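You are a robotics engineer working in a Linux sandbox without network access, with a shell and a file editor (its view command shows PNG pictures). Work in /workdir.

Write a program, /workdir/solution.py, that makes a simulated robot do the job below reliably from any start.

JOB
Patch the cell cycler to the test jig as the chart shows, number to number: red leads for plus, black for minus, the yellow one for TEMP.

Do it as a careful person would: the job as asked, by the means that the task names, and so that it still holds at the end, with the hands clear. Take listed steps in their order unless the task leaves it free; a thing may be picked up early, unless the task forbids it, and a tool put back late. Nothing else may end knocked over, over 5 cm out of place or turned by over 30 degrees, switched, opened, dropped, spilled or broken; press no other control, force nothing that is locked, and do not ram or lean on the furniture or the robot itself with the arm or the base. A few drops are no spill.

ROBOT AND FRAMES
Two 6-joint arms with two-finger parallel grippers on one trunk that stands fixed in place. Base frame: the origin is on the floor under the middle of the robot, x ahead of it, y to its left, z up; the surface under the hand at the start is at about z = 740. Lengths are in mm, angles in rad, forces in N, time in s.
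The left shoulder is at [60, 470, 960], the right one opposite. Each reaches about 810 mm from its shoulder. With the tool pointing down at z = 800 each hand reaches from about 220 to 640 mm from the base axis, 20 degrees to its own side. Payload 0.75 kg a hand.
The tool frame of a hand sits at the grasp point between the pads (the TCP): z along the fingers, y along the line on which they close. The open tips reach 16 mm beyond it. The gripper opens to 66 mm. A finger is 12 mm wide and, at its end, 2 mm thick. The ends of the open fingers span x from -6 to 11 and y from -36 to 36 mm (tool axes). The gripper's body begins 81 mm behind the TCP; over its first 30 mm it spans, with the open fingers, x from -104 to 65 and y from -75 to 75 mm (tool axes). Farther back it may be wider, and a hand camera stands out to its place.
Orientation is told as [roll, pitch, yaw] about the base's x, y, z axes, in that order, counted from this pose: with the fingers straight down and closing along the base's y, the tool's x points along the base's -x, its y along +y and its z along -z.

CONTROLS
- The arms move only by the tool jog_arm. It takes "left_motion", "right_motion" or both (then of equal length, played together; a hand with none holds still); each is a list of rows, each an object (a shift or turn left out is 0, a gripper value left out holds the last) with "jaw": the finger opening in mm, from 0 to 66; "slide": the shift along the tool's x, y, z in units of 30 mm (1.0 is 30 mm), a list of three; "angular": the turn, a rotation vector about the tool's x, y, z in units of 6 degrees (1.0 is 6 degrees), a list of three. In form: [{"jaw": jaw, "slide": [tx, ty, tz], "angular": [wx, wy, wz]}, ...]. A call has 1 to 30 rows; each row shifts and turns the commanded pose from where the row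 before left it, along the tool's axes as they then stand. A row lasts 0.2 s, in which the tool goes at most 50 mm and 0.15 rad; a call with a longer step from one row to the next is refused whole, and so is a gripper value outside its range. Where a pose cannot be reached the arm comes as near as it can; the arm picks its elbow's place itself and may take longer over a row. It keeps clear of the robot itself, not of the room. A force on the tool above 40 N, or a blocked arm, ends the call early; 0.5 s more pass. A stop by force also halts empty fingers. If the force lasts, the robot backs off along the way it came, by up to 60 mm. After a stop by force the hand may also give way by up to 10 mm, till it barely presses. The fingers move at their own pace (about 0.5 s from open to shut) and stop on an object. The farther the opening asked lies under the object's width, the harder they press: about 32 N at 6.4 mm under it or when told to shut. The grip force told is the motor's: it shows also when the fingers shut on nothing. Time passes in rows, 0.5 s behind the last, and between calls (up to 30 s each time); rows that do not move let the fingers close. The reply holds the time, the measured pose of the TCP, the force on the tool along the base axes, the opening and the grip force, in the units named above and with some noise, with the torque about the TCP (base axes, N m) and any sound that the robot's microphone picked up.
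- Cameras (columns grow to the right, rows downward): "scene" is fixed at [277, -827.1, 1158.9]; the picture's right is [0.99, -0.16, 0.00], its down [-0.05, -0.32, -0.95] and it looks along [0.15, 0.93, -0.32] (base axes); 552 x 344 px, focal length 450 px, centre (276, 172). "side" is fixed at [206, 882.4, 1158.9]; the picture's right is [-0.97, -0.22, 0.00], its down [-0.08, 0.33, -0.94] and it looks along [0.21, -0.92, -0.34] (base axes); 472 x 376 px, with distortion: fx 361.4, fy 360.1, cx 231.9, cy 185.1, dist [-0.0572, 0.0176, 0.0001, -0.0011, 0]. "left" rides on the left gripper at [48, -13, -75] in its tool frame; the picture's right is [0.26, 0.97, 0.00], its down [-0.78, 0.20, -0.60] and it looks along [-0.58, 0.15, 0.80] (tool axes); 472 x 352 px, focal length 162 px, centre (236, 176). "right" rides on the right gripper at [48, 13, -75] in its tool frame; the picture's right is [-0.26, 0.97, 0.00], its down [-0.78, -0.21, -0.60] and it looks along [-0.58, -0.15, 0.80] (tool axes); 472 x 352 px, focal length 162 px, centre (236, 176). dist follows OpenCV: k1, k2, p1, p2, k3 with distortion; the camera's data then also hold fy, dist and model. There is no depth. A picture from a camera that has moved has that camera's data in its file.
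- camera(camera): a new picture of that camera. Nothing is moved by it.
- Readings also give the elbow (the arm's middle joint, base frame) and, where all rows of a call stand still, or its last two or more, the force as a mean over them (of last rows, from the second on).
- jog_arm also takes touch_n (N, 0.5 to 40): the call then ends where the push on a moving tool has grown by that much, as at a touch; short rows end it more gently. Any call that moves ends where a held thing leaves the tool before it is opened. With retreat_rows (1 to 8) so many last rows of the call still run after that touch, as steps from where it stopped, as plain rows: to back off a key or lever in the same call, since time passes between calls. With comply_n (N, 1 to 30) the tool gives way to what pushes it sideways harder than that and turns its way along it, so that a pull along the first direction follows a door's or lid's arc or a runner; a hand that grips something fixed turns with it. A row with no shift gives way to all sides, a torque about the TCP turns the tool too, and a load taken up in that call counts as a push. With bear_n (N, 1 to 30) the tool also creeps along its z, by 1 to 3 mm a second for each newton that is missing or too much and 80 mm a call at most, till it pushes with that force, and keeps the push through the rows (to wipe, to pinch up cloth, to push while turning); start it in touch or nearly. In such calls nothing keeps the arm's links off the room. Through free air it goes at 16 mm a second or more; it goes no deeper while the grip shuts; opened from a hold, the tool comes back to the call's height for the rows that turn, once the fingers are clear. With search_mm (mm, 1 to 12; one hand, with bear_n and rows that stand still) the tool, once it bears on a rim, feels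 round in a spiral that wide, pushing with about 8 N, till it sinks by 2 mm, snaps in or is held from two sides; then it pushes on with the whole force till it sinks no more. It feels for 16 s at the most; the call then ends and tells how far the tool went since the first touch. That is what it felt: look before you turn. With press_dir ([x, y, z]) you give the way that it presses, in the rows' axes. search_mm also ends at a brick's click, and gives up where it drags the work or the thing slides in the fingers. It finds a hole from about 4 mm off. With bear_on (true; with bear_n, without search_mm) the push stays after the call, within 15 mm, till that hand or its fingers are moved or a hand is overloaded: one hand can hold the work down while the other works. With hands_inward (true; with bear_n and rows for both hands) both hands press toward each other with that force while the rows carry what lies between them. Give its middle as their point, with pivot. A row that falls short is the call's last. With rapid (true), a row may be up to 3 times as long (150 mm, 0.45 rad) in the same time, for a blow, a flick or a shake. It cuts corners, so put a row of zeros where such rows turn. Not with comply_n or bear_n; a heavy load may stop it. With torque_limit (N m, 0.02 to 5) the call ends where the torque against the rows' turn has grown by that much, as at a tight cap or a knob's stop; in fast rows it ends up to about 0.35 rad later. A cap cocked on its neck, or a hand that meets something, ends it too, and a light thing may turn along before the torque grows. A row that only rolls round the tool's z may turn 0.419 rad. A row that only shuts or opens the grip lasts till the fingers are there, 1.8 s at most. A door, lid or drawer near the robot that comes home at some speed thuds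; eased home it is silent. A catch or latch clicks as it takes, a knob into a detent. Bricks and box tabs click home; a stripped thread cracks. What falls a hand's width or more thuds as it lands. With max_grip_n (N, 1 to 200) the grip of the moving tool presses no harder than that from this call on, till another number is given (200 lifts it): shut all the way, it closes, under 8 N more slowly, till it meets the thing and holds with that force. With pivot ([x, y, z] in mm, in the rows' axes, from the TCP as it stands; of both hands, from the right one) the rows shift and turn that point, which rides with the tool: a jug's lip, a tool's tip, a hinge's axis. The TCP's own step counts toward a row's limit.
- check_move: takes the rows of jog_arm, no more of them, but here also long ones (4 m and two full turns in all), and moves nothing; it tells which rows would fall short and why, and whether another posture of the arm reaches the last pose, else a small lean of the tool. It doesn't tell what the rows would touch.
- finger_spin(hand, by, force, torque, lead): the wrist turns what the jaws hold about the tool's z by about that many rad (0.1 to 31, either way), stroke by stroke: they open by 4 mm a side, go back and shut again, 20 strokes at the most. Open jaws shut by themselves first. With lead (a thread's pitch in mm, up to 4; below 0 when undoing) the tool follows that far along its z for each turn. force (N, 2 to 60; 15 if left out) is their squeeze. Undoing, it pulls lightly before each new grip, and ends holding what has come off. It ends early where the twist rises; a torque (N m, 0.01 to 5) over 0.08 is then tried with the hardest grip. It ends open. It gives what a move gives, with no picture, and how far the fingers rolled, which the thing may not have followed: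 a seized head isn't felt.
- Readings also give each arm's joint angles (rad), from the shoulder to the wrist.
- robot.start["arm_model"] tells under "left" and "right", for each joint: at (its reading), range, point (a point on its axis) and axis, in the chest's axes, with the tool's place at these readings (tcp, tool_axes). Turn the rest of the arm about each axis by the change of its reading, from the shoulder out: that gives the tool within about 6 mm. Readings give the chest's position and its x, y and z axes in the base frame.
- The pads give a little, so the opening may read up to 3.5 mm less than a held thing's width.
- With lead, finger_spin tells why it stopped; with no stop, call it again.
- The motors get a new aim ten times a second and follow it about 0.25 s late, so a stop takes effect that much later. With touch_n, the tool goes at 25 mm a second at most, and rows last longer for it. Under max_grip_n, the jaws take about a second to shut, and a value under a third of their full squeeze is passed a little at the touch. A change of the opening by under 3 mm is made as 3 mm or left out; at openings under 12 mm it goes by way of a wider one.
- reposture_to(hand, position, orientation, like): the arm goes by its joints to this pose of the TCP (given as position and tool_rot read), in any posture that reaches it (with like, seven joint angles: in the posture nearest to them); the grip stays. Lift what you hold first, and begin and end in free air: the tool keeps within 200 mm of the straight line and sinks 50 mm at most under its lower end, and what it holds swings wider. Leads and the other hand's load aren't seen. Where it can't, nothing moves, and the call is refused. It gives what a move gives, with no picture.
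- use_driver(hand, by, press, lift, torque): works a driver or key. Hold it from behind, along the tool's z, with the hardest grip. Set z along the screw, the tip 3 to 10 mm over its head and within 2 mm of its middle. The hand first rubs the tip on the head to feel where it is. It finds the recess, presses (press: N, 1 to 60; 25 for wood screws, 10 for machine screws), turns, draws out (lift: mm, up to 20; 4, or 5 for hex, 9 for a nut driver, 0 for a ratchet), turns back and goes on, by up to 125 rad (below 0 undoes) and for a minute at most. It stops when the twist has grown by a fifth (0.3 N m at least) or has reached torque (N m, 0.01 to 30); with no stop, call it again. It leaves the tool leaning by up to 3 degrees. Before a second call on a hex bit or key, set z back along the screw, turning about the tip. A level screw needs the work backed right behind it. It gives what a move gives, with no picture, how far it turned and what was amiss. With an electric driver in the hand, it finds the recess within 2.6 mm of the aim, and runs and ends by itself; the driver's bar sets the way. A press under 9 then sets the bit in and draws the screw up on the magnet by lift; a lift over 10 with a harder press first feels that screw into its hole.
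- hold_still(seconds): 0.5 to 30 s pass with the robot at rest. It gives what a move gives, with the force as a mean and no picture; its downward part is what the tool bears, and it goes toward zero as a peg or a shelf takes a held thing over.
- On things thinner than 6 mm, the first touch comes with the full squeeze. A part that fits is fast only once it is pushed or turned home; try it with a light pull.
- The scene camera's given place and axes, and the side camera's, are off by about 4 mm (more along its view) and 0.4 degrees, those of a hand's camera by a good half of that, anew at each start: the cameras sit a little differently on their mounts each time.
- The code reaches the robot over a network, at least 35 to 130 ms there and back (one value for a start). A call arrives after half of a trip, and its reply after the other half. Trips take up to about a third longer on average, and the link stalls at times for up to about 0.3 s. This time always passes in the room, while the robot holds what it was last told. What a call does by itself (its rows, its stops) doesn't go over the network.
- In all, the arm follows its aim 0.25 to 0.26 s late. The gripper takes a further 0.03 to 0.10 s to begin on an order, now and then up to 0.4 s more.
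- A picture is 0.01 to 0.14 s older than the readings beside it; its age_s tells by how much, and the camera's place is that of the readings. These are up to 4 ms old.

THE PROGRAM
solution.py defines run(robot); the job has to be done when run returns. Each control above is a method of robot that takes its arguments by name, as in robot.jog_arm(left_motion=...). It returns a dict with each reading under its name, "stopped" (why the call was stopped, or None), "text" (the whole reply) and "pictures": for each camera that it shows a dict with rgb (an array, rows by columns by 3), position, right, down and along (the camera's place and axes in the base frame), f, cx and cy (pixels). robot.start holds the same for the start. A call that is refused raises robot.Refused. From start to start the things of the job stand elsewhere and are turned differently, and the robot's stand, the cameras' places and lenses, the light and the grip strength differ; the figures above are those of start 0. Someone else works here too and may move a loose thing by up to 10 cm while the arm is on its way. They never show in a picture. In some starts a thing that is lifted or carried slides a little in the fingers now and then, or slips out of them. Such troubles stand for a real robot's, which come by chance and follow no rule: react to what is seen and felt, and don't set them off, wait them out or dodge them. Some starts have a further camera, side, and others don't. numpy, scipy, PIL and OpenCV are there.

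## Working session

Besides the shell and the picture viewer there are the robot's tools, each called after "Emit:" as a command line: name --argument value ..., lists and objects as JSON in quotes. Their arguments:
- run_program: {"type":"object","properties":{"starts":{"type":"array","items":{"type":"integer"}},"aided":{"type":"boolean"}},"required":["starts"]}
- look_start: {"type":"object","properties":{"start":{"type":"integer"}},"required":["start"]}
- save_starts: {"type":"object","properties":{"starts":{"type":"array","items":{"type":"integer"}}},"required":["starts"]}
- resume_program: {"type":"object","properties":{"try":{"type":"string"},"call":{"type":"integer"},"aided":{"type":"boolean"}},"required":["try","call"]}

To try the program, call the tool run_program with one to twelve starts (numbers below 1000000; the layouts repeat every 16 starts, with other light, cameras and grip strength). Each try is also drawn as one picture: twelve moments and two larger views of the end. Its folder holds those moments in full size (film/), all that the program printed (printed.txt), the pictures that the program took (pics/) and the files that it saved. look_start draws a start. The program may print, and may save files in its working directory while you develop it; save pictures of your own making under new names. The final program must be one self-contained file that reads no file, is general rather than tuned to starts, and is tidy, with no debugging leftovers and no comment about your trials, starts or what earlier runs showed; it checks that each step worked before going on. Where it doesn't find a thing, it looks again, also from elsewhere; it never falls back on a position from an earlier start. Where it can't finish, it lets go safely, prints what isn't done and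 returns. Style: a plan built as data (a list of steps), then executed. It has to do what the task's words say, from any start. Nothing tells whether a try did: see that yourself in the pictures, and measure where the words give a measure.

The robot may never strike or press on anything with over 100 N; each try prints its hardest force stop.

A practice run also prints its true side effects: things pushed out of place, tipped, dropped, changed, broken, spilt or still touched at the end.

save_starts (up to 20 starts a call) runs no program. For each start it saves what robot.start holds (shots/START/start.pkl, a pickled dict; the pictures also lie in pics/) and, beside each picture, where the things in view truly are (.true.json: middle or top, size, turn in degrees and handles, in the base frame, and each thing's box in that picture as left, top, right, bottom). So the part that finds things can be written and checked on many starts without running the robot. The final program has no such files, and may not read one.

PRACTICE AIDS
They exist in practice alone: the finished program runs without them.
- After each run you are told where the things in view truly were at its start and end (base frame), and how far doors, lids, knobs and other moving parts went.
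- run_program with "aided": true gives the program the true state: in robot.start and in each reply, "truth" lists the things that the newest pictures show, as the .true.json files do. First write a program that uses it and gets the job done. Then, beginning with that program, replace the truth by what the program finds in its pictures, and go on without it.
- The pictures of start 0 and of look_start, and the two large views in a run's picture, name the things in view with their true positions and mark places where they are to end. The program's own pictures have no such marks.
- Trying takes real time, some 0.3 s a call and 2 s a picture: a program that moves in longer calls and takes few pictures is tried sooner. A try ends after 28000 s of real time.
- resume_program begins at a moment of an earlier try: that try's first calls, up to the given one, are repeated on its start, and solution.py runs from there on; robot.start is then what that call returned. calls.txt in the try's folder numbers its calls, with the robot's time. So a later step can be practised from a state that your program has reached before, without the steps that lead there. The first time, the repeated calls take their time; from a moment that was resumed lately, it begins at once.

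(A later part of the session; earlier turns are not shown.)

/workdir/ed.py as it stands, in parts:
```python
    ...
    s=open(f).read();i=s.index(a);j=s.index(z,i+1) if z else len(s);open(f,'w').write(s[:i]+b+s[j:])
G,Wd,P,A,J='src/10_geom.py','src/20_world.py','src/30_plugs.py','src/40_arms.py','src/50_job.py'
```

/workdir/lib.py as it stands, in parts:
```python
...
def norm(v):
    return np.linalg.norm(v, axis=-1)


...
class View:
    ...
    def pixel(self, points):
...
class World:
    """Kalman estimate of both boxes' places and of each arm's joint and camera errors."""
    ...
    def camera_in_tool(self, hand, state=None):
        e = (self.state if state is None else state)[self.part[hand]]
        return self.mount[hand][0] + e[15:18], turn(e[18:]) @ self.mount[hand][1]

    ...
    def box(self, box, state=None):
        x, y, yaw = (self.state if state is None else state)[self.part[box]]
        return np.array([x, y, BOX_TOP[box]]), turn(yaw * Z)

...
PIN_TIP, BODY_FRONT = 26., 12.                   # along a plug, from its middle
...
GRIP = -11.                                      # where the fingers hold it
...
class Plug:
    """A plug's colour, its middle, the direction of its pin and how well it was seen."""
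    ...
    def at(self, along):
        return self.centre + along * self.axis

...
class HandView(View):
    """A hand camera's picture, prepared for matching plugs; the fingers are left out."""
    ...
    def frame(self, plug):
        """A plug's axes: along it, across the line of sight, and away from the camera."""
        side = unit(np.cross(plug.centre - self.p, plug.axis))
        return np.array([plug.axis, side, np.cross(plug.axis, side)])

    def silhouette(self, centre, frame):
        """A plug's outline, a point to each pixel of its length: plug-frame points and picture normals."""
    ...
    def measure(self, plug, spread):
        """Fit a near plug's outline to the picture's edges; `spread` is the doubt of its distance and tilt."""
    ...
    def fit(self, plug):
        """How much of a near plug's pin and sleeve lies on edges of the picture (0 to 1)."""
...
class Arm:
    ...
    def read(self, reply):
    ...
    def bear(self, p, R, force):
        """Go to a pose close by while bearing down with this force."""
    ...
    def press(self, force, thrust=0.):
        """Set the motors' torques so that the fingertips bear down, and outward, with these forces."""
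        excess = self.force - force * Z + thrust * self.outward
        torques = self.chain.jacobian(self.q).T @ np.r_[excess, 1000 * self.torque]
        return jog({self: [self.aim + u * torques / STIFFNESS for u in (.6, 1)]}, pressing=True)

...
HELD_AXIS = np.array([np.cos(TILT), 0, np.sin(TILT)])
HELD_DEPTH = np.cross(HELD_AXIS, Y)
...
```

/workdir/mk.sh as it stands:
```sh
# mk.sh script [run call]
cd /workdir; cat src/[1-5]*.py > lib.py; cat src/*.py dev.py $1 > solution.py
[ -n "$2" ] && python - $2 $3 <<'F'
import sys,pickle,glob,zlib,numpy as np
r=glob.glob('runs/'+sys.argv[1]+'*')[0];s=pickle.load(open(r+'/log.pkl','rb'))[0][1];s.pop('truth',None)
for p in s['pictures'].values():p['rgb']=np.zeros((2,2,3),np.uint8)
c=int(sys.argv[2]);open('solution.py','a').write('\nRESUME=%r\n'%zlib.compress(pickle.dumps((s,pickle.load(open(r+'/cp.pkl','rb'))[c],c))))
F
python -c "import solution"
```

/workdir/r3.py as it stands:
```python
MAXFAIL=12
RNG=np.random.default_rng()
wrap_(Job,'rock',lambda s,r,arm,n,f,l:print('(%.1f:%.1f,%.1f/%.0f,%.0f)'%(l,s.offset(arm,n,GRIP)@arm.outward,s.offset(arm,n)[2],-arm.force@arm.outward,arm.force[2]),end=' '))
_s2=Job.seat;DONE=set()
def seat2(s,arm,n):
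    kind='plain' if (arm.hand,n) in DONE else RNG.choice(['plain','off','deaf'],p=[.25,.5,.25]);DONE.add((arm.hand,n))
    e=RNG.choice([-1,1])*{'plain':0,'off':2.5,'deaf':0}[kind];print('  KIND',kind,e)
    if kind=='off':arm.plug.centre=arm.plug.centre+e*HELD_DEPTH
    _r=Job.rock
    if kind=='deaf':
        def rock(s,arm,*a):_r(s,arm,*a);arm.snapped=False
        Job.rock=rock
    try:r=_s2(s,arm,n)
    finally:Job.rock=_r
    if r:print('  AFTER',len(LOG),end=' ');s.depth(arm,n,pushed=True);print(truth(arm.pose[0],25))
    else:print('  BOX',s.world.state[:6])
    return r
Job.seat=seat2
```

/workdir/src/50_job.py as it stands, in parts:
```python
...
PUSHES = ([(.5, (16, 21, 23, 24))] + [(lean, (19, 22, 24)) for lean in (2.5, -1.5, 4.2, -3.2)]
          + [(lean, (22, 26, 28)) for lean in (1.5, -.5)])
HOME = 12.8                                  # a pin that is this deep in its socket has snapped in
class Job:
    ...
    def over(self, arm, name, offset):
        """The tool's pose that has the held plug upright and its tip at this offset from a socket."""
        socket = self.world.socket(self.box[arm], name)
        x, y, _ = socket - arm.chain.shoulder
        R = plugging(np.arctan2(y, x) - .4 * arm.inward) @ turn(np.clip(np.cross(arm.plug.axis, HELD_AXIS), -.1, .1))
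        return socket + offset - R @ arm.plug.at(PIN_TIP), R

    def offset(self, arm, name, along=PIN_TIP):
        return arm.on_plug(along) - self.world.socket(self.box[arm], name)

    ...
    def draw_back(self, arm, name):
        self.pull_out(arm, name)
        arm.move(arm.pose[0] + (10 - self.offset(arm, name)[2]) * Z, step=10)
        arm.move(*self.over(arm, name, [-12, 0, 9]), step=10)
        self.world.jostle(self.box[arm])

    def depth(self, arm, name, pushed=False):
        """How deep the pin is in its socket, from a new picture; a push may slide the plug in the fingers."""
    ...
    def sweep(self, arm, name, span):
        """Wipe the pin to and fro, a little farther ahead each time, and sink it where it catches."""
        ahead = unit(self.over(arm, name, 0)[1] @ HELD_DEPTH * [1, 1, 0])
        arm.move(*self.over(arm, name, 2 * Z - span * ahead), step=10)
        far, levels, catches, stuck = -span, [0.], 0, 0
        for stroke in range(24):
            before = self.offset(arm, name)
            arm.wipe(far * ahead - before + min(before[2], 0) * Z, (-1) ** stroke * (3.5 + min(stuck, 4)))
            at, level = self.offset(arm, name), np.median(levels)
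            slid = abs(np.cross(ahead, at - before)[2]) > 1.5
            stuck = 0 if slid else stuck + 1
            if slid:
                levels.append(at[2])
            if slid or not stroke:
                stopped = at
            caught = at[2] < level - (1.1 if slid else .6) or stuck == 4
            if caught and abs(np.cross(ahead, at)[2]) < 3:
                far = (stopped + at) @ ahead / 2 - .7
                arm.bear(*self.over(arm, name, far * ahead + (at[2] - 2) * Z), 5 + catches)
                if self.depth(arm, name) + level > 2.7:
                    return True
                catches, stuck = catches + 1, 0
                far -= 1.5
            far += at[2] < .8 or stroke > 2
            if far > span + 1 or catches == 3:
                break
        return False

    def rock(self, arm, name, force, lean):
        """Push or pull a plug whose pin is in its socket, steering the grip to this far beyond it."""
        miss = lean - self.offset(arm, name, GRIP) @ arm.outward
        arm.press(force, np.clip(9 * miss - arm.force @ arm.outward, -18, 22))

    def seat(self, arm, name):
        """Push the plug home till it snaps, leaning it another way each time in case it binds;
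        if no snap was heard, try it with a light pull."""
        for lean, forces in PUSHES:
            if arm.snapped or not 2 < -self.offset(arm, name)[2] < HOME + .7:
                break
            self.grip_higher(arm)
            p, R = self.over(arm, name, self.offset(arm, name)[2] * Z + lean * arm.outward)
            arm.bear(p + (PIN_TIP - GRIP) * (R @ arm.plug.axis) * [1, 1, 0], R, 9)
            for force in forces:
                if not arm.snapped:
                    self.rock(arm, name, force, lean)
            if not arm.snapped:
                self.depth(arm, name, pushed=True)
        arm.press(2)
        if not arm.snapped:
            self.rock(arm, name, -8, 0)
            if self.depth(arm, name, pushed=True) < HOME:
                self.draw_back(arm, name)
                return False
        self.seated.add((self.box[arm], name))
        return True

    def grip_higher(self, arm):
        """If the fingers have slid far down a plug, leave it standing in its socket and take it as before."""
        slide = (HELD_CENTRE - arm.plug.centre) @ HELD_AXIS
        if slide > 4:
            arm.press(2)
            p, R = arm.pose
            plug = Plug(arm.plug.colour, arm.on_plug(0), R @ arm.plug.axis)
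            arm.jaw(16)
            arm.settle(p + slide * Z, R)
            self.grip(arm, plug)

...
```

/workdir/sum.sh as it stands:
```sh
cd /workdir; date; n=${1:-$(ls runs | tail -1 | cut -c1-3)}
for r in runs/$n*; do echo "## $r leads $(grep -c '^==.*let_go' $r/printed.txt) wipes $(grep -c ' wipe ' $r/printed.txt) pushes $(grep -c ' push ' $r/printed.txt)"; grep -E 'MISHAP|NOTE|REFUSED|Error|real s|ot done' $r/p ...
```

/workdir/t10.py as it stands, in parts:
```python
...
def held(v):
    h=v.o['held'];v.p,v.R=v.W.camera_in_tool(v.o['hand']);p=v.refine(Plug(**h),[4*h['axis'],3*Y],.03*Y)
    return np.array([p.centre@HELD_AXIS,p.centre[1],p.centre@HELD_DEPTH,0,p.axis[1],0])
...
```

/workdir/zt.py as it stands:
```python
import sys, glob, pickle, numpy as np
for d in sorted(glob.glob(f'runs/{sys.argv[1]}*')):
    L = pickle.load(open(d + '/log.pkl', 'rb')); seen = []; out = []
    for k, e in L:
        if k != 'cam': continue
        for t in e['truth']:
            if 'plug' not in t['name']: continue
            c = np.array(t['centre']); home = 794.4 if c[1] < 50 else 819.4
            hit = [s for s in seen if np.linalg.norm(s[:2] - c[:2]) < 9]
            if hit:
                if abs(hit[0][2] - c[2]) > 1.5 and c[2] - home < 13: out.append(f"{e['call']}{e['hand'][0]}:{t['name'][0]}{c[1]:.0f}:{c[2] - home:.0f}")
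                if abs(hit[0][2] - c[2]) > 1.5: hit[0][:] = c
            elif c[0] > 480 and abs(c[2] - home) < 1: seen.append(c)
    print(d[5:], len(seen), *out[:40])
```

```bash
cd /workdir && sh sum.sh 041; cat > seats.py <<'F'
import sys,glob,re
from collections import Counter
C=Counter()
for d in sorted(glob.glob(f'runs/{sys.argv[1]}*')):
    t=open(d+'/printed.txt').read()
    for m in re.finditer(r'KIND (\w+) (\S+)\n(.*?(OK|FAIL)\n)(  AFTER[^\n]*)?',t,re.S):
        kind,e,body,ok,after=m.groups()
        n=len(set(re.findall(r'\((-?\d\.\d):',body))-{'0.0'})
        z=re.findall(r'\[\S+, (\S+), (\S+)\], ',after or '')
        high=max([float(b)-(794.4 if float(a)<50 else 819.4) for a,b in z],default=-99)
        C[kind,e,n]+=1
        if high>1 or ok=='FAIL' or n>=int(sys.argv[2]) or 'grip' in body:
            print(d[14:],kind,e,'high %.0f'%high,re.sub(r'\s+',' ',re.sub(r'T(\d+) [-\d]+,[-\d]+,(\d+) (t\d+) y\S+',r'T\1 \2\3',body+(after or '').split('[(')[0])))
print(sorted(C.items()))
F
python seats.py 041 5
```

```text
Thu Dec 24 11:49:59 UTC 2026
## runs/041_start4000 leads 9 wipes 18 pushes 18
real s 1395
## runs/041_start53 leads 9 wipes 22 pushes 18
real s 1458
## runs/041_start55 leads 9 wipes 21 pushes 19
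real s 1674
## runs/041_start70002 leads 9 wipes 18 pushes 18
real s 1347
53 off -2.5 high -0  push l [-1.7 0.2 -8.2] (0.5:0.3,-9.8/21,17) (0.5:0.5,-9.8/22,20) (0.5:0.7,-9.8/23,25) (0.5:0.9,-10.1/20,22) => [ 0.7 -0.3 -9.5] F22 g8.6 (2.5:1.7,-10.0/27,20) (2.5:2.0,-10.4/22,22) (2.5:2.2,-10.9/21,22) => [ 2.3 -0.3 -9.5] F22 g6.9 settle 248 [-0.8 -0.4 -0.6] grip left (array([11.6, 0. , 6. , -0. , -0.6]), 0.0) 10.4 (-1.5:0.4,-9.3/-9,20) (-1.5:-0.5,-11.3/-11,21) (-1.5:-1.0,-12.7/-14,23) => [-0.2 0.1 -9.1] F23 g6.9 settle 258 [ 0.2 -0.6 -0.4] grip left (array([11.4, 0. , 6.3, 0. , -0.8]), 0.0) 10.4 (4.2:2.8,-10.3/24,22) (4.2:2.8,-10.4/23,22) (4.2:2.9,-10.4/22,24) => [ 2.2 -0.1 -8.7] F24 g10.4 (-3.2:-1.3,-13.8/-13,16) [ -1.3 -0.2 -14.5] snap OK AFTER 268 => [ -0.8 0.3 -14.6] F1 g10.7 
53 off 2.5 high -0  push r [ 3.8 -0.1 -3.6] (0.5:1.8,-8.7/-12,17) (0.5:1.3,-9.3/-7,21) (0.5:0.2,-12.0/-11,22) (0.5:-0.0,-12.3/-13,22) => [-1.3 -0.2 -8.6] F22 g6.6 settle 555 [ 1.4 -1.4 0.5] grip right (array([10.6, 0. , 7.7, 0. , -7.9]), 0.0) 10.4 (2.5:3.0,-12.3/20,18) (2.5:3.3,-12.5/19,21) (2.5:3.4,-12.9/14,24) => [ 2.4 0.3 -7.6] F24 g5.3 settle 566 [-0. 1.2 1.7] grip right (array([ 9.3, 0. , 8.4, -0. , -7.7]), 0.0) 10.4 (-1.5:1.7,-8.4/-12,18) (-1.5:1.2,-8.8/-14,22) (-1.5:1.1,-8.9/-10,25) => [ 0.7 0.1 -8.7] F25 g9.1 [ 2.3 0.3 -14.3] snap OK AFTER 575 => [ 2.4 0.3 -14.1] F7 g8.8 
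53 off -2.5 high -99  push r [-2. -0.3 -6.5] (0.5:1.1,-10.0/19,16) (0.5:1.3,-10.3/16,23) (0.5:1.3,-10.4/14,24) (0.5:1.2,-10.6/7,25) => [ 0.1 -0.3 -9. ] F25 g7.8 (2.5:4.0,-14.0/13,18) (2.5:4.2,-15.2/5,21) (2.5:3.7,-16.8/-5,27) => [ 4.7 -0.5 -10.8] F27 g1.8 settle 650 [-0.1 -0.5 -1.3] grip right (array([12.3, 0. , 5.7, -0. , 0.2]), 0.0) 10.4 (-1.5:1.3,-12.0/-11,17) (-1.5:-0.8,-19.8/-12,22) [ -1.4 0.1 -19.7] snap OK AFTER 656 => [ -0.7 -0.3 -20.9] F5 g13.2 []
55 off -2.5 high -0  push l [-4.4 0.1 -7. ] (0.5:-0.6,-10.5/13,13) (0.5:0.1,-11.2/22,20) (0.5:0.1,-11.3/22,24) (0.5:0.3,-11.5/20,23) => [-0.9 -0.1 -9.6] F23 g5.8 settle 174 [-0.2 -0.7 -1. ] grip left (array([12. , 0. , 5.8, -0. , -0.4]), 0.0) 10.2 (2.5:2.8,-9.5/19,18) (2.5:2.9,-9.5/19,23) (2.5:2.8,-9.6/15,24) => [ 3.1 -0.4 -8.4] F24 g10.8 (-1.5:-1.0,-12.4/-13,14) (-1.5:-1.3,-12.9/-13,22) (-1.5:-1.3,-12.9/-15,25) => [ -0.6 0. -12.1] F25 g9.7 [ 2.7 -0.9 -14.9] snap OK AFTER 188 => [ 2.3 -0.2 -14.4] F7 g9.7 
55 off -2.5 high -99  push l [-5.1 0.3 -5.1] (0.5:-0.7,-10.2/12,15) (0.5:-0.2,-10.4/17,18) (0.5:0.9,-12.0/17,21) (0.5:1.2,-12.9/13,22) => [ 0.3 -0. -9.2] F22 g8.0 (2.5:1.9,-11.3/20,19) (2.5:2.3,-11.5/17,20) (2.5:2.5,-12.6/13,21) => [ 2.9 -0.2 -9.3] F21 g4.9 settle 348 [ 0.1 -1.5 -1. ] grip left (array([12. , 0. , 1.9, 0. , 0.2]), 0.0) 10.1 (-1.5:-0.4,-9.5/-11,19) (-1.5:-0.6,-10.4/-9,23) (-1.5:-1.4,-11.2/-15,21) => [-0.5 0.5 -8.7] F21 g8.7 (4.2:2.5,-12.9/15,18) (4.2:2.9,-13.6/19,20) (4.2:3.0,-18.5/15,19) [ 2.1 -0.4 -18.7] snap OK AFTER 360 => [ 2.2 0.1 -14.5] F5 g5.3 []
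55 plain 0 high -0  push r [-0.8 -0.1 -7.3] (0.5:0.8,-10.1/14,16) (0.5:1.1,-10.4/16,22) (0.5:1.2,-10.5/9,22) (0.5:1.2,-10.8/7,24) => [ 1. 0.1 -9.4] F24 g9.0 (2.5:2.0,-11.1/18,17) (2.5:2.5,-11.9/19,21) (2.5:2.9,-13.1/19,23) => [ 3.7 0.5 -9.8] F23 g5.5 settle 426 [-0.1 -1.3 0.5] grip right (array([10.5, 0. , 3.8, -0. , 0.4]), 0.0) 10.2 (-1.5:1.9,-9.1/-10,19) (-1.5:1.1,-10.0/-12,20) (-1.5:-1.3,-16.3/-15,21) => [-1.6 0. -9.2] F21 g2.5 settle 436 [-0.7 -0.9 0.9] grip right (array([10.1, 0. , 3.1, -0. , 0.7]), 0.0) 10.2 (4.2:4.1,-13.6/20,18) (4.2:4.3,-14.2/17,21) (4.2:4.7,-15.3/13,22) => [ 5.4 1. -8.4] F22 g3.4 settle 446 [0.5 0.3 1.2] grip right (array([ 9.8, 0. , 3.7, -0. , 0.7]), 0.0) 10.1 (-3.2:1.8,-7.8/-17,18) (-3.2:1.0,-9.1/-16,22) (-3.2:0.9,-9.3/-16,22) => [ 1.7 0.1 -8.2] F22 g7.7 (1.5:2.2,-15.0/3,21) [ 1.8 1.2 -15.4] snap OK AFTER 456 => [ 2.4 0.7 -13.9] F5 g6.8 
55 deaf 0 high -99  push r [ 3.1 0.1 -0.4] (0.0:0.9,0.2/-7,-3) => [ 4.8 -7.5 0.4] F-3 g8.0 [-7.6 4.4 13.2] SILENT FAIL 
55 deaf 0 high -99  push l [-7.5 -0.6 -7.6] (0.5:-1.4,-10.4/15,14) (0.5:-1.0,-10.9/18,16) (0.5:0.2,-13.2/17,21) (0.5:0.8,-14.6/16,22) => [-0.3 -1.1 -9.4] F22 g4.3 settle 795 [0.3 1. 1. ] grip left (array([ 9.9, 0. , 8.9, -0. , -2.8]), 0.0) 10.2 (2.5:1.3,-10.0/14,17) (2.5:2.0,-10.3/18,21) (2.5:2.3,-10.7/18,21) => [ 2.5 -0.4 -8.9] F21 g8.5 (-1.5:-0.7,-9.9/-16,18) (-1.5:-1.5,-10.5/-18,18) (-1.5:-2.2,-11.8/-16,20) => [-2.1 -0.1 -9.9] F20 g6.0 settle 812 [0.3 0.8 1.2] grip left (array([ 9.8, 0. , 9.2, -0. , -2.5]), 0.0) 10.2 (4.2:1.6,-12.0/19,16) (4.2:1.6,-12.2/17,20) (4.2:2.2,-13.6/16,22) => [ 2.1 -0.4 -8.5] F22 g5.0 settle 823 [ 0.2 -1. 0.1] grip left (array([10.9, 0. , 9.4, -0. , -2.8]), 0.0) 10.2 (-3.2:-0.8,-8.6/-20,15) (-3.2:-1.0,-8.7/-17,20) (-3.2:-1.0,-8.7/-17,23) => [-0.3 0. -8. ] F23 g10.0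 (1.5:0.7,-8.8/7,17) (1.5:1.1,-13.4/0,13) (1.5:1.4,-14.4/6,30) => [ 0.8 -0.2 -14.3] F30 g10.1 (0.0:1.2,-14.6/-6,-6) => [ 1.2 -0.2 -14.4] F-6 g10.0 [ 1.2 -0.2 -14.4] SILENT OK AFTER 838 => [ 1.4 -0.2 -14.4] F-6 g10.0 []
70002 off -2.5 high -99  push r [-2.6 -0.5 -7.1] (0.5:0.5,-9.2/18,15) (0.5:1.0,-9.7/13,20) (0.5:1.1,-10.9/11,22) (0.5:1.0,-11.1/11,25) => [ 0.8 -0.2 -8.8] F25 g10.7 (2.5:2.5,-10.0/22,19) (2.5:2.8,-10.5/17,21) (2.5:3.0,-11.3/13,24) => [ 3. 0.2 -8.8] F24 g8.2 (-1.5:-0.0,-11.6/-12,17) (-1.5:-0.6,-13.1/-13,21) (-1.5:-0.9,-13.6/-17,25) => [ -0.7 -0.3 -11.8] F25 g6.2 settle 93 [-1.2 1.3 -0.5] grip right (array([11.5, 0. , 0.3, -0. , 0. ]), 0.0) 10.3 (4.2:3.5,-16.0/8,14) [ 3.5 0.4 -16. ] snap OK AFTER 98 => [ 3.3 0.1 -13.3] F1 g9.1 []
70002 off -2.5 high -99  push r [-3.1 -0.1 -6.8] (0.5:-0.6,-9.8/24,19) (0.5:0.0,-9.8/23,19) (0.5:0.3,-10.0/23,24) (0.5:0.3,-10.0/23,24) => [-1. 0. -9.1] F24 g8.2 (2.5:1.0,-10.7/26,20) (2.5:1.1,-11.1/24,22) (2.5:1.3,-11.3/24,24) => [ 1.5 0. -9.3] F24 g6.3 settle 601 [-0.2 0.8 1.1] grip right (array([9.9, 0. , 6. , 0. , 0.4]), 0.0) 10.1 (-1.5:-0.1,-12.1/-11,15) (-1.5:-0.7,-12.9/-15,21) (-1.5:-1.4,-14.8/-12,26) [ -1.4 -0.7 -14.7] snap OK AFTER 608 => [ -0.7 -0.2 -13.3] F0 g8.1 []
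[(('deaf', '0', 0), 2), (('deaf', '0', 1), 16), (('deaf', '0', 2), 1), (('deaf', '0', 3), 1), (('deaf', '0', 6), 1), (('off', '-2.5', 1), 5), (('off', '-2.5', 3), 9), (('off', '-2.5', 4), 2), (('off', '-2.5', 5), 1), (('off', '2.5', 1), 4), (('off', '2.5', 2), 12), (('off', '2.5', 3), 1), (('plain', '0', 0), 1), (('plain', '0', 1), 15), (('plain', '0', 3), 1), (('plain', '0', 6), 1)]
```

```bash
cd /workdir && awk '/== 3\+ plug_in/{p=1} /== 4\+ take_lead/{p=0} p' runs/041_start53/printed.txt | cut -c1-1500; python zt.py 041; grep -h -B3 -A3 'SILENT FAIL' runs/041_start55/printed.txt | cut -c1-600
```

```text
== 3+ plug_in 194 195
  check 195 left (array([ 9.3,  0. ,  9.2, -0.5, -0.5]), 0.81) 10.4 trim 4
  wipe l -2,-4,4/4 1,2,-4/3 1,0,-16/4 => [ 1.1 -0.1 -7.2] F6  OK trim -0
  check 202 right (array([14.2, -0.3,  4.3,  0.1, -0.3]), 0.88) 10.4 trim 5
  wipe r -3,5,1/3 2,-3,-1/5 0,1,-9/3 2,-1,-9/6 3,1,-9/5 5,0,-9/4 5,2,-6/3 8,-0,-5/6 FAIL trim 3
  check 214 right (array([14.1, -0.3,  3.8,  0.3, -5.7]), 0.89) 10.4 trim 3
  wipe r -4,3,3/4 1,-3,1/2 -1,3,2/5 1,2,-0/6 -0,4,2/4 3,-1,-12/3 => [ 4.6  0.2 -4.6] F11  OK trim -4
  KIND deaf 0
  push r [ 4.6  0.2 -4.6] (0.5:0.1,-15.2/-9,14) (0.5:-0.4,-16.2/-7,19) (0.5:-0.4,-16.4/-1,22) (0.5:-0.4,-16.9/-1,22) => [ -1.   -0.1 -13.5] F22 g10.9 (0.0:-0.8,-13.2/-5,-12) => [ -1.   -0.1 -13.5] F-12 g10.9 [ -1.   -0.1 -13.5] SILENT OK
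  AFTER 233 => [ -1.   -0.1 -13.5] F-12 g10.9 [('r', [588.0, -74.0, 794.0], -49.0, 2)]
  KIND off -2.5
  push l [-1.7  0.2 -8.2] (0.5:0.3,-9.8/21,17) (0.5:0.5,-9.8/22,20) (0.5:0.7,-9.8/23,25) (0.5:0.9,-10.1/20,22) => [ 0.7 -0.3 -9.5] F22 g8.6 (2.5:1.7,-10.0/27,20) (2.5:2.0,-10.4/22,22) (2.5:2.2,-10.9/21,22) => [ 2.3 -0.3 -9.5] F22 g6.9   settle 248 [-0.8 -0.4 -0.6]
  grip left (array([11.6,  0. ,  6. , -0. , -0.6]), 0.0) 10.4
(-1.5:0.4,-9.3/-9,20) (-1.5:-0.5,-11.3/-11,21) (-1.5:-1.0,-12.7/-14,23) => [-0.2  0.1 -9.1] F23 g6.9   settle 258 [ 0.2 -0.6 -0.4]
  grip left (array([11.4,  0. ,  6.3,  0. , -0.8]), 0.0) 10.4
(4.2:2.8,-10.3/24,22) (4.2:2.8,-10.4/23,22) (4.2:2.9,-10.4/22,24) => [ 2.2 -0.1 -8.7] F24 g10.4 (-3.2:-1.3,-13.8/-13,16) [ -1.3  -0.2 -14.5] snap OK
  AFTER 268 => [ -0.8   0.3 -14.6] F1 g10.7 [('r', [551.0, 185.0, 819.0], -90.0, 2)]
== 3+ let_go 268 269
041_start4000 10
041_start53 10 239l:r-74:2 264l:r-74:7
041_start55 10
041_start70002 10
  check 769 right (array([ 8.1, -0. ,  6.7,  0.1, -0. ]), 0.65) 10.2 trim 8
  wipe r -1,4,31/3 5,-6,39/3 -0,4,33/2 2,-2,26/6 -0,6,16/5 2,0,-2/6 => [ 3.1  0.1 -0.4] F10  OK trim 5
  KIND deaf 0
  push r [ 3.1  0.1 -0.4] (0.0:0.9,0.2/-7,-3) => [ 4.8 -7.5  0.4] F-3 g8.0 [-7.6  4.4 13.2] SILENT FAIL
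  BOX [535.7 211.1   0.  583.1 -61.5   0. ]
  KIND deaf 0
  push l [-7.5 -0.6 -7.6] (0.5:-1.4,-10.4/15,14) (0.5:-1.0,-10.9/18,16) (0.5:0.2,-13.2/17,21) (0.5:0.8,-14.6/16,22) => [-0.3 -1.1 -9.4] F22 g4.3   settle 795 [0.3 1.  1. ]
```

```bash
cd /workdir && cat > t1.py <<'F'
import pickle,numpy as np,cv2,sys
from lib import *
np.set_printoptions(precision=2,suppress=True,linewidth=200)
L=pickle.load(open('runs/041_start53/log.pkl','rb'));w=World(L[0][1]);ims=[]
for n in range(640,660):
    k,e=L[n]
    if k!='cam' or e['where']!='depth' or e['hand']!='right':continue
    w.state=e['state'];m=w.camera_in_tool(e['hand']);view=HandView(e['pic'],m,m,e['width']);held=Plug(**e['held'])
    P=[view.measure(Plug(held.colour,held.at(s),held.axis),(1.3,.1)) for s in (-7.5,-6,-4,-2.5,-1,.5,2)]
    print(n,held.colour,held.centre@HELD_AXIS,[(round(float(p.centre@HELD_AXIS),1),round(float(p.centre@HELD_DEPTH),1),round(float(view.fit(p)),2)) for p in P])
    im=cv2.resize(e['pic']['rgb'][:,:,::-1],None,fx=5,fy=5,interpolation=cv2.INTER_CUBIC);im=(255*(im/255.)**.6).astype(np.uint8)
    for p,c in((max(P,key=lambda p:view.fit(p)-.015*norm(p.centre-held.centre)),(0,255,0)),):
        fr=view.frame(p);pts,_=view.silhouette(p.centre,fr)
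        for u in view.pixel(p.centre+pts@fr):cv2.circle(im,tuple((5*u+2).astype(int).tolist()),1,c,-1)
    ims.append(im[::-1,::-1][750:1350,1000:1350])
cv2.imwrite('v/m.png',np.hstack(ims))
F
python t1.py
```

```text
641 black 8.91021823848625 [(0.7, 5.6, 0.17), (3.4, 3.7, 0.18), (5.5, 5.2, 0.14), (7.8, 6.0, 0.34), (7.8, 6.0, 0.35), (9.0, 3.4, 0.25), (9.0, 3.4, 0.25)]
646 black 7.800301930876024 [(1.7, 3.8, 0.25), (1.8, 4.1, 0.25), (1.8, 4.6, 0.25), (1.9, 4.7, 0.24), (6.8, 5.5, 0.04), (6.8, 5.4, 0.05), (9.7, 5.6, 0.02)]
656 black 12.251096411742248 [(5.8, 5.9, 0.18), (5.8, 6.4, 0.19), (5.9, 6.3, 0.2), (7.0, 3.8, 0.13), (10.0, 5.4, 0.05), (13.4, 4.8, 0.14), (13.2, 3.1, 0.18)]
```

View /workdir/v/m.png

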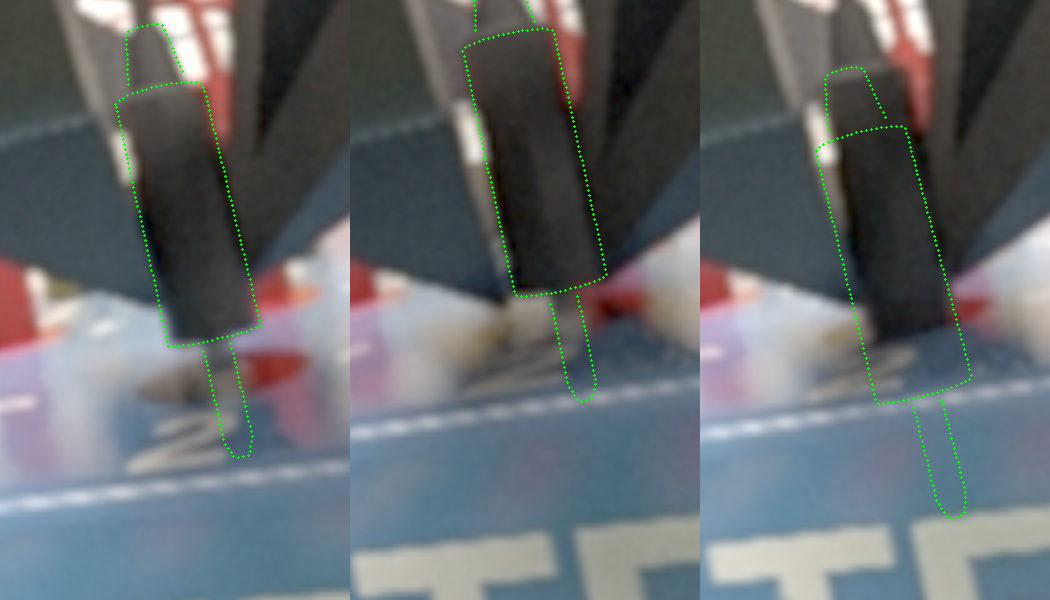

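```bash
cd /workdir && python - <<'F'
p='src/50_job.py';s=open(p).read()
def rep(a,b):
    global s
    assert s.count(a)==1,a
    s=s.replace(a,b)
a=s.index('    def seat(');b=s.index('    def grip_higher(')
s=s[:a]+'''    def seat(self, arm, name):
        """Push the plug home, leaning it another way each time in case it binds.
        It is home when it is heard to snap, or is seen at full depth after two pushes."""
        deep = 0
        for lean, forces in PUSHES:
            if arm.snapped or deep == 2 or self.offset(arm, name)[2] > -2:
                break
            if deep:
                lean = 0
            self.grip_higher(arm)
            p, R = self.over(arm, name, self.offset(arm, name)[2] * Z + lean * arm.outward)
            arm.bear(p + (PIN_TIP - GRIP) * (R @ arm.plug.axis) * [1, 1, 0], R, 9)
            for force in forces:
                if not arm.snapped:
                    self.rock(arm, name, force, lean)
            if not arm.snapped:
                deep = deep + 1 if self.depth(arm, name, pushed=True) > HOME else 0
        arm.press(2)
        if arm.snapped or deep == 2:
            self.seated.add((self.box[arm], name))
            return True
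        self.draw_back(arm, name)
        return False

'''+s[b:]
rep("if self.depth(arm, name) + level > 2.7:","if self.depth(arm, name) + min(level, .7) > 2.7:")
open(p,'w').write(s)
F
sh mk.sh r3.py; python - <<'F'
import re,glob
for d in sorted(glob.glob('runs/04[01]*')+glob.glob('runs/03[0-6]*')):
    t=open(d+'/printed.txt').read()
    g=[float(x) for x in re.findall(r'check \d+ \w+ .*\) (\S+) trim',t)]
    if len(g)>10:print(d[5:],round(sum(g)/len(g),2),end='; ')
F
```

```text
032_start12 10.15; 032_start14 10.22; 032_start15 10.05; 032_start32 10.28; 032_start33 10.15; 032_start8 10.17; 033_start3 10.1; 033_start7 10.14; 033_start8 10.15; 034_start2 10.14; 034_start4 10.21; 034_start6 10.29; 035_start10 10.16; 035_start2 10.17; 035_start5 10.15; 035_start7 10.13; 036_start48 10.04; 036_start49 10.23; 036_start50 10.16; 036_start51 10.2; 036_start52 10.46; 036_start53 10.23; 036_start54 10.34; 036_start55 10.11; 036_start56 10.13; 036_start57 10.25; 036_start59 10.15; 036_start61 10.31; 040_start103 10.16; 040_start4000 10.25; 040_start52 10.43; 040_start53 10.28; 040_start55 10.13; 040_start70002 10.26; 041_start4000 10.26; 041_start53 10.29; 041_start55 10.16; 041_start70002 10.28; 
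```

Emit:
run_program --starts '[52,53,54,55]' --aided true

```text
start 52: the program ran to its end; ended at 1097 s after 723 calls; force stops 0; side effects: none; picture: runs/042_start52/film.png
truly, at the start (base frame, mm): red lead middle [324.0, 311.0, 742.0]; red plug middle [437.0, 331.0, 746.0], turned 92.0 degrees; red plug middle [438.0, 298.0, 746.0], turned 92.0 degrees; black lead middle [312.0, 248.0, 742.0]; black plug middle [425.0, 264.0, 746.0], turned 90.0 degrees; black plug middle [425.0, 232.0, 746.0], turned 90.0 degrees; red lead middle [277.0, 181.0, 742.0]; red plug middle [390.0, 202.0, 746.0], turned 92.0 degrees; red plug middle [391.0, 169.0, 746.0], turned 92.0 degrees; black lead middle [277.0, 121.0, 742.0]; black plug middle [390.0, 139.0, 746.0], turned 91.0 degrees; black plug middle [390.0, 106.0, 746.0], turned 91.0 degrees; yellow lead middle [313.0, 58.0, 742.0]; yellow plug middle [426.0, 75.0, 746.0], turned 90.0 degrees; yellow plug middle [426.0, 43.0, 746.0], turned 90.0 degrees; red lead middle [312.0, -16.0, 742.0]
truly, at the end (base frame, mm): red lead middle [586.0, 47.0, 852.0]; red plug middle [542.0, -86.0, 794.0], turned -50.0 degrees; red plug middle [552.0, 185.0, 819.0], turned -90.0 degrees; black lead middle [542.0, 46.0, 855.0]; black plug middle [500.0, -87.0, 794.0], turned -48.0 degrees; black plug middle [510.0, 185.0, 819.0], turned -91.0 degrees; red lead middle [586.0, 94.0, 845.0]; red plug middle [541.0, -40.0, 794.0], turned -33.0 degrees; red plug middle [552.0, 231.0, 819.0], turned -99.0 degrees; black lead middle [542.0, -1.0, 857.0]; black plug middle [501.0, -133.0, 794.0], turned -46.0 degrees; black plug middle [510.0, 139.0, 819.0], turned -97.0 degrees; yellow lead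 middle [564.0, -47.0, 858.0]; yellow plug middle [522.0, -179.0, 794.0], turned -50.0 degrees; yellow plug middle [530.0, 93.0, 819.0], turned -97.0 degrees; red lead middle [586.0, 141.0, 841.0]

start 53: the program ran to its end; ended at 1138 s after 801 calls; force stops 0; side effects: none; picture: runs/042_start53/film.png
truly, at the start (base frame, mm): red lead middle [303.0, 323.0, 742.0]; red plug middle [417.0, 330.0, 746.0], turned 85.0 degrees; red plug middle [414.0, 297.0, 746.0], turned 85.0 degrees; black lead middle [312.0, 248.0, 742.0]; black plug middle [425.0, 265.0, 746.0], turned 90.0 degrees; black plug middle [425.0, 232.0, 746.0], turned 90.0 degrees; red lead middle [315.0, 179.0, 742.0]; red plug middle [428.0, 197.0, 746.0], turned 91.0 degrees; red plug middle [428.0, 164.0, 746.0], turned 91.0 degrees; black lead middle [314.0, 111.0, 742.0]; black plug middle [426.0, 132.0, 746.0], turned 92.0 degrees; black plug middle [428.0, 99.0, 746.0], turned 92.0 degrees; yellow lead middle [312.0, 50.0, 742.0]; yellow plug middle [425.0, 67.0, 746.0], turned 90.0 degrees; yellow plug middle [425.0, 34.0, 746.0], turned 90.0 degrees; red lead middle [311.0, -9.0, 742.0]
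truly, at the end (base frame, mm): red lead middle [611.0, 58.0, 854.0]; red plug middle [589.0, -74.0, 794.0], turned -48.0 degrees; red plug middle [552.0, 185.0, 819.0], turned -93.0 degrees; black lead middle [568.0, 57.0, 858.0]; black plug middle [547.0, -73.0, 794.0], turned -43.0 degrees; black plug middle [510.0, 185.0, 819.0], turned -109.0 degrees; red lead middle [614.0, 106.0, 849.0]; red plug middle [590.0, -28.0, 794.0], turned -47.0 degrees; red plug middle [552.0, 231.0, 819.0], turned -85.0 degrees; black lead middle [568.0, 12.0, 856.0]; black plug middle [546.0, -119.0, 794.0], turned -48.0 degrees; black plug middle [510.0, 139.0, 819.0], turned -94.0 degrees; yellow lead middle [585.0, -33.0, 856.0]; yellow plug middle [565.0, -166.0, 794.0], turned -39.0 degrees; yellow plug middle [530.0, 93.0, 819.0], turned -99.0 degrees; red lead middle [614.0, 153.0, 846.0]

start 54: the program ran to its end; ended at 1116 s after 769 calls; force stops 0; side effects: none; picture: runs/042_start54/film.png
truly, at the start (base frame, mm): red lead middle [276.0, 321.0, 742.0]; red plug middle [390.0, 334.0, 746.0], turned 88.0 degrees; red plug middle [389.0, 301.0, 746.0], turned 88.0 degrees; black lead middle [292.0, 260.0, 742.0]; black plug middle [407.0, 263.0, 746.0], turned 83.0 degrees; black plug middle [403.0, 230.0, 746.0], turned 83.0 degrees; red lead middle [310.0, 176.0, 742.0]; red plug middle [423.0, 195.0, 746.0], turned 91.0 degrees; red plug middle [424.0, 162.0, 746.0], turned 91.0 degrees; black lead middle [324.0, 120.0, 742.0]; black plug middle [438.0, 132.0, 746.0], turned 87.0 degrees; black plug middle [436.0, 99.0, 746.0], turned 87.0 degrees; yellow lead middle [325.0, 50.0, 742.0]; yellow plug middle [438.0, 66.0, 746.0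], turned 90.0 degrees; yellow plug middle [438.0, 33.0, 746.0], turned 90.0 degrees; red lead middle [297.0, -24.0, 742.0]
truly, at the end (base frame, mm): red lead middle [602.0, 53.0, 852.0]; red plug middle [574.0, -83.0, 795.0], turned -46.0 degrees; red plug middle [552.0, 185.0, 819.0], turned -92.0 degrees; black lead middle [561.0, 55.0, 853.0]; black plug middle [533.0, -77.0, 794.0], turned -33.0 degrees; black plug middle [510.0, 185.0, 819.0], turned -110.0 degrees; red lead middle [607.0, 100.0, 849.0]; red plug middle [581.0, -38.0, 794.0], turned -48.0 degrees; red plug middle [552.0, 231.0, 819.0], turned -87.0 degrees; black lead middle [558.0, 8.0, 854.0]; black plug middle [526.0, -122.0, 794.0], turned -48.0 degrees; black plug middle [510.0, 139.0, 819.0], turned -97.0 degrees; yellow lead middle [571.0, -40.0, 856.0]; yellow plug middle [539.0, -171.0, 794.0], turned -53.0 degrees; yellow plug middle [530.0, 93.0, 819.0], turned -98.0 degrees; red lead middle [608.0, 148.0, 842.0]

start 55: the program ran to its end; ended at 1200 s after 822 calls; force stops 0; side effects: none; picture: runs/042_start55/film.png
truly, at the start (base frame, mm): red lead middle [291.0, 320.0, 742.0]; red plug middle [406.0, 328.0, 746.0], turned 85.0 degrees; red plug middle [403.0, 295.0, 746.0], turned 85.0 degrees; black lead middle [312.0, 248.0, 742.0]; black plug middle [425.0, 264.0, 746.0], turned 90.0 degrees; black plug middle [425.0, 232.0, 746.0], turned 90.0 degrees; red lead middle [307.0, 183.0, 742.0]; red plug middle [420.0, 200.0, 746.0], turned 90.0 degrees; red plug middle [420.0, 167.0, 746.0], turned 90.0 degrees; black lead middle [308.0, 114.0, 743.0]; black plug middle [418.0, 136.0, 746.0], turned 89.0 degrees; black plug middle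 [424.0, 102.0, 746.0], turned 93.0 degrees; yellow lead middle [261.0, 95.0, 743.0]; yellow plug middle [370.0, 59.0, 746.0], turned 68.0 degrees; yellow plug middle [356.0, 31.0, 746.0], turned 64.0 degrees; red lead middle [350.0, -20.0, 742.0]
truly, at the end (base frame, mm): red lead middle [612.0, 100.0, 854.0]; red plug middle [597.0, -41.0, 794.0], turned -51.0 degrees; red plug middle [552.0, 231.0, 819.0], turned -85.0 degrees; black lead middle [567.0, 52.0, 852.0]; black plug middle [556.0, -87.0, 794.0], turned -30.0 degrees; black plug middle [510.0, 185.0, 819.0], turned -111.0 degrees; red lead middle [612.0, 146.0, 851.0]; red plug middle [597.0, 5.0, 794.0], turned -48.0 degrees; red plug middle [552.0, 277.0, 819.0], turned -82.0 degrees; black lead middle [542.0, 5.0, 823.0]; black plug middle [557.0, -133.0, 794.0], turned 56.0 degrees; black plug middle [510.0, 139.0, 819.0], turned 83.0 degrees; yellow lead middle [588.0, -39.0, 856.0]; yellow plug middle [578.0, -179.0, 794.0], turned -39.0 degrees; yellow plug middle [530.0, 93.0, 819.0], turned -115.0 degrees; red lead middle [610.0, 8.0, 855.0]
```

```bash
cd /workdir && sh sum.sh 042; python zt.py 042; python seats.py 042 5 | grep -vE 'high (-0|0|-99) .*snap OK' | cut -c1-1800
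```

```text
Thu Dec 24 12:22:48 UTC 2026
## runs/042_start52 leads 9 wipes 20 pushes 18
real s 1518
## runs/042_start53 leads 9 wipes 18 pushes 18
real s 1681
## runs/042_start54 leads 9 wipes 18 pushes 18
real s 1598
## runs/042_start55 leads 9 wipes 22 pushes 18
real s 1836
042_start52 10
042_start53 10
042_start54 10
042_start55 10
52 deaf 0 high -99  push r [ 0.3 -0.6 -4.3] (0.5:1.1,-10.0/7,15) (0.5:1.3,-12.5/4,16) (0.5:-0.4,-20.9/2,23) (0.5:-0.5,-21.0/3,23) => [ -1. -0.3 -13.9] F23 g4.6 settle 84 [ 0.4 -0.2 1. ] grip right (array([10. , 0. , 3.1, -0. , 0.2]), 0.0) 10.5 (0.0:-0.1,-13.8/13,20) (0.0:0.2,-13.9/13,21) (0.0:0.9,-15.1/4,21) => [ 0.6 -0.1 -13.7] F21 g8.1 [ 0.2 0. -14.4] SILENT OK AFTER 92 => [ 0.5 -0.2 -13.7] F7 g7.9 []
53 deaf 0 high -0  push r [-0.8 -0.3 -7.4] (0.5:1.8,-9.7/10,17) (0.5:1.9,-10.2/7,22) (0.5:0.0,-17.3/-4,18) (0.5:-0.2,-18.7/-3,22) => [ -2. -0.9 -13.2] F22 g5.4 settle 439 [-0.3 0.2 0.4] grip right (array([10.6, 0. , 3.2, -0. , 0.1]), 0.0) 10.4 (0.0:1.4,-15.7/14,21) (0.0:1.3,-16.2/7,21) (0.0:0.3,-18.8/-3,21) => [ 0.7 -0.4 -13.3] F21 g5.3 [ 0.3 -0.4 -13.6] SILENT OK AFTER 447 => [ 0.9 -0.3 -13.4] F7 g5.0 
55 deaf 0 high -0  push l [-1.5 0.2 -7.6] settle 400 [ 0.4 -0.5 0.8] grip left (array([10.2, 0. , 8.1, -0. , 0.2]), 0.0) 10.2 (0.5:0.9,-8.8/15,16) (0.5:1.6,-9.1/17,22) (0.5:1.7,-9.5/14,23) (0.5:1.8,-10.1/4,23) => [ 2. 0.2 -8.7] F23 g8.8 (2.5:2.9,-9.7/21,20) (2.5:3.5,-9.9/20,22) (2.5:3.5,-10.1/16,24) => [ 3.4 0.1 -8.8] F24 g7.7 (-1.5:0.4,-12.2/-13,13) (-1.5:-0.1,-14.4/-12,25) (-1.5:-0.2,-14.4/-9,26) => [ 0.6 0.4 -13.5] F26 g6.7 settle 422 [-1.2 -0.8 0.8] grip left (array([10.2, 0. , 7.1, -0. , 0.2]), 0.0) 10.2 (0.0:1.4,-14.4/16,19) (0.0:1.5,-14.4/14,26) (0.0:1.5,-14.5/11,26) => [ 1.6 0.1 -13.6] F26 g9.5 [ 1.4 -0.1 -13.8] SILENT OK AFTER 430 =>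 [ 1.5 0.1 -13.6] F5 g9.5 
55 deaf 0 high -0  push l [ 2.4 -0.5 -7.4] settle 582 [-0.4 -0.2 0.8] grip left (array([10.2, 0. , 6.5, -0. , -0.6]), 0.0) 10.2 (0.5:0.7,-13.8/-7,16) (0.5:0.6,-13.8/-8,21) (0.5:0.4,-14.0/-9,22) (0.5:0.5,-14.0/-7,24) => [ 0.2 0.2 -14.2] F24 g10.3 (0.0:1.6,-14.5/2,23) (0.0:1.4,-14.5/-1,23) (0.0:1.3,-14.9/-10,26) => [ 1.1 -0.1 -14.3] F26 g9.6 [ 0.4 -0.3 -14.6] SILENT OK AFTER 596 => [ 0.8 0.1 -14.2] F1 g9.3 
55 off -2.5 high -99  push r [-3.6 -0.2 -3.3] (0.5:-0.4,-9.1/23,18) (0.5:-0.3,-9.3/23,22) (0.5:-0.0,-9.4/17,22) (0.5:0.3,-9.8/25,24) => [-0.1 -0.3 -8.4] F24 g8.6 (2.5:2.2,-10.2/21,19) (2.5:3.2,-11.7/18,21) (2.5:3.2,-12.4/15,23) => [ 3.9 -0.3 -8.3] F23 g4.3 settle 770 [-1.3 -0.4 -1.1] grip right (array([12.1, 0. , 3.6, -0. , -0.3]), 0.0) 9.9 (-1.5:1.2,-8.5/-12,19) (-1.5:0.2,-10.0/-18,18) (-1.5:-2.0,-18.1/-5,23) => [-2.3 -0.4 -9.3] F23 g2.7 settle 781 [-0.2 0.7 -1.8] grip right (array([12.8, 0. , 3.8, 0. , -0.5]), 0.0) 10.2 (4.2:1.9,-11.8/19,18) (4.2:2.3,-12.4/19,21) (4.2:3.6,-15.0/17,23) => [ 2.8 0.4 -8.1] F23 g6.2 settle 791 [-0.8 -0.2 -1.2] grip right (array([12.2, 0. , 3. , -0. , -0.6]), 0.0) 9.8 (-3.2:1.3,-8.9/-20,18) (-3.2:-0.3,-10.9/-12,18) (-3.2:-2.8,-18.7/-12,22) => [ -3. -0. -20.7] F22 g13.2 (0.0:0.1,-22.2/17,22) (0.0:0.2,-22.3/18,26) (0.0:0.3,-22.4/17,27) => [ 0.4 -0.4 -20.4] F27 g11.7 [ 0.1 -0.1 -20.8] SILENT OK AFTER 804 => [ 0.8 -0.8 -20.8] F7 g12.1 []
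[(('deaf', '0', 0), 2), (('deaf', '0', 1), 26), (('deaf', '0', 3), 1), (('off', '-2.5', 1), 6), (('off', '-2.5', 2), 1), (('off', '-2.5', 3), 6), (('off', '-2.5', 4), 1), (('off', '-2.5', 5), 1), (('off', '-2.5', 6), 1), (('off', '2.5', 0), 1), (('off', '2.5', 1), 2), (('off', '2.5', 2), 6), (('off', '2.5', 3), 1), (('plain', '0', 0), 1), (('plain', '0', 1), 12), (('plain', '0', 2), 1), (('plain', '0', 3), 3)]
```

```bash
cd /workdir && cat slide_data.py | head -40; sed -i 's/041_start53/042_start55/; s/range(640,660)/range(775,806)/; s/(-7.5,-6,-4,-2.5,-1,.5,2)/(-12,-10.5,-9,-7.5,-6,-4,-2.5,-1,.5,2)/' t1.py && python t1.py
```

```text
import sys, glob, pickle, re, numpy as np
from lib import *
out = []
for d in sorted(sum((glob.glob(f'runs/{r}*') for r in sys.argv[1:]), [])):
    L = pickle.load(open(d + '/log.pkl', 'rb')); J = pickle.load(open(d + '/joints.pkl', 'rb'))
    cams = [e for k, e in L if k == 'cam']; w = World(L[0][1]); held = {}
    text = open(d + '/printed.txt').read()
    snapped = {id(L[int(n)][1]) for n in re.findall(r'snap OK\n  AFTER (\d+)', text)}
    for e in cams:
        if e['where'] != 'depth': continue
        last = [j for j in J if j[0] == e['hand'] and j[1] < e['call']][-1]
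        if 'sweep' in last[6]: held[e['hand']] = e['held']; continue
        w.state = e['state']; p, R = w.tool(e['hand'], e['q']); g = Plug(**held[e['hand']]); tip = p + R @ g.at(PIN_TIP)
        S = w.sockets(); so = S[norm(S - tip).argmin()]
        T = min((x for x in e['truth'] if 'plug' in x['name']), key=lambda x: norm(np.array(x['centre']) - so), default=None)
        if id(e) in snapped: high = 0
        elif T is None or norm(np.array(T['centre']) - so) > 30: continue
        else: high = max(0, T['centre'][2] - (794.3 if e['hand'] == 'right' else 819.3))
        out.append(dict(run=d[5:], call=e['call'], pic=e['pic'], cam=w.camera(e['hand'], e['q']), mount=w.camera_in_tool(e['hand']), width=e['width'], held=vars(g), tool=(p, R), socket=so, high=high, raw=(tip - so)[2] + 14.3))
pickle.dump(out, open('slide.pkl', 'wb')); print(len(out))
776 black 12.138012877650858 [(0.8, 2.2, 0.29), (1.4, 2.3, 0.35), (1.5, 2.8, 0.33), (2.7, -0.2, 0.35), (6.7, 2.7, 0.13), (6.7, 2.1, 0.13), (9.9, 3.7, 0.14), (10.8, -0.0, 0.18), (12.4, 3.6, 0.07), (14.5, 1.2, 0.15)]
787 black 12.808484848113359 [(2.1, 5.4, 0.23), (2.8, 1.9, 0.22), (2.4, -1.4, 0.19), (6.2, 2.6, 0.41), (6.2, 3.4, 0.43), (8.2, 3.7, 0.19), (7.9, -0.5, 0.19), (9.3, -0.4, 0.13), (14.2, 4.8, 0.16), (14.6, 2.4, 0.2)]
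797 black 12.16033287643358 [(0.8, 3.4, 0.36), (1.2, 0.0, 0.24), (1.7, 0.4, 0.28), (2.3, 3.3, 0.22), (6.0, 1.4, 0.13), (8.6, 3.0, 0.16), (9.5, 0.2, 0.14), (9.9, -0.2, 0.1), (13.0, 0.9, 0.15), (13.5, 2.6, 0.14)]
802 black 13.160275136568726 [(1.3, -2.5, 0.41), (1.4, -2.1, 0.42), (1.4, -1.6, 0.41), (2.0, 4.4, 0.21), (6.5, 3.6, 0.08), (8.8, 1.4, 0.11), (11.7, 1.6, 0.15), (12.1, 2.3, 0.13), (12.1, 0.4, 0.14), (15.3, 3.0, 0.02)]
804 black 11.724973264754528 [(-0.2, 4.3, 0.44), (1.4, -2.5, 0.41), (1.4, -2.7, 0.39), (2.1, 3.9, 0.19), (2.6, 3.4, 0.13), (5.5, 2.1, 0.06), (9.0, 2.5, 0.05), (11.5, 1.4, 0.14), (12.2, 2.2, 0.14), (12.1, 2.0, 0.15)]
```

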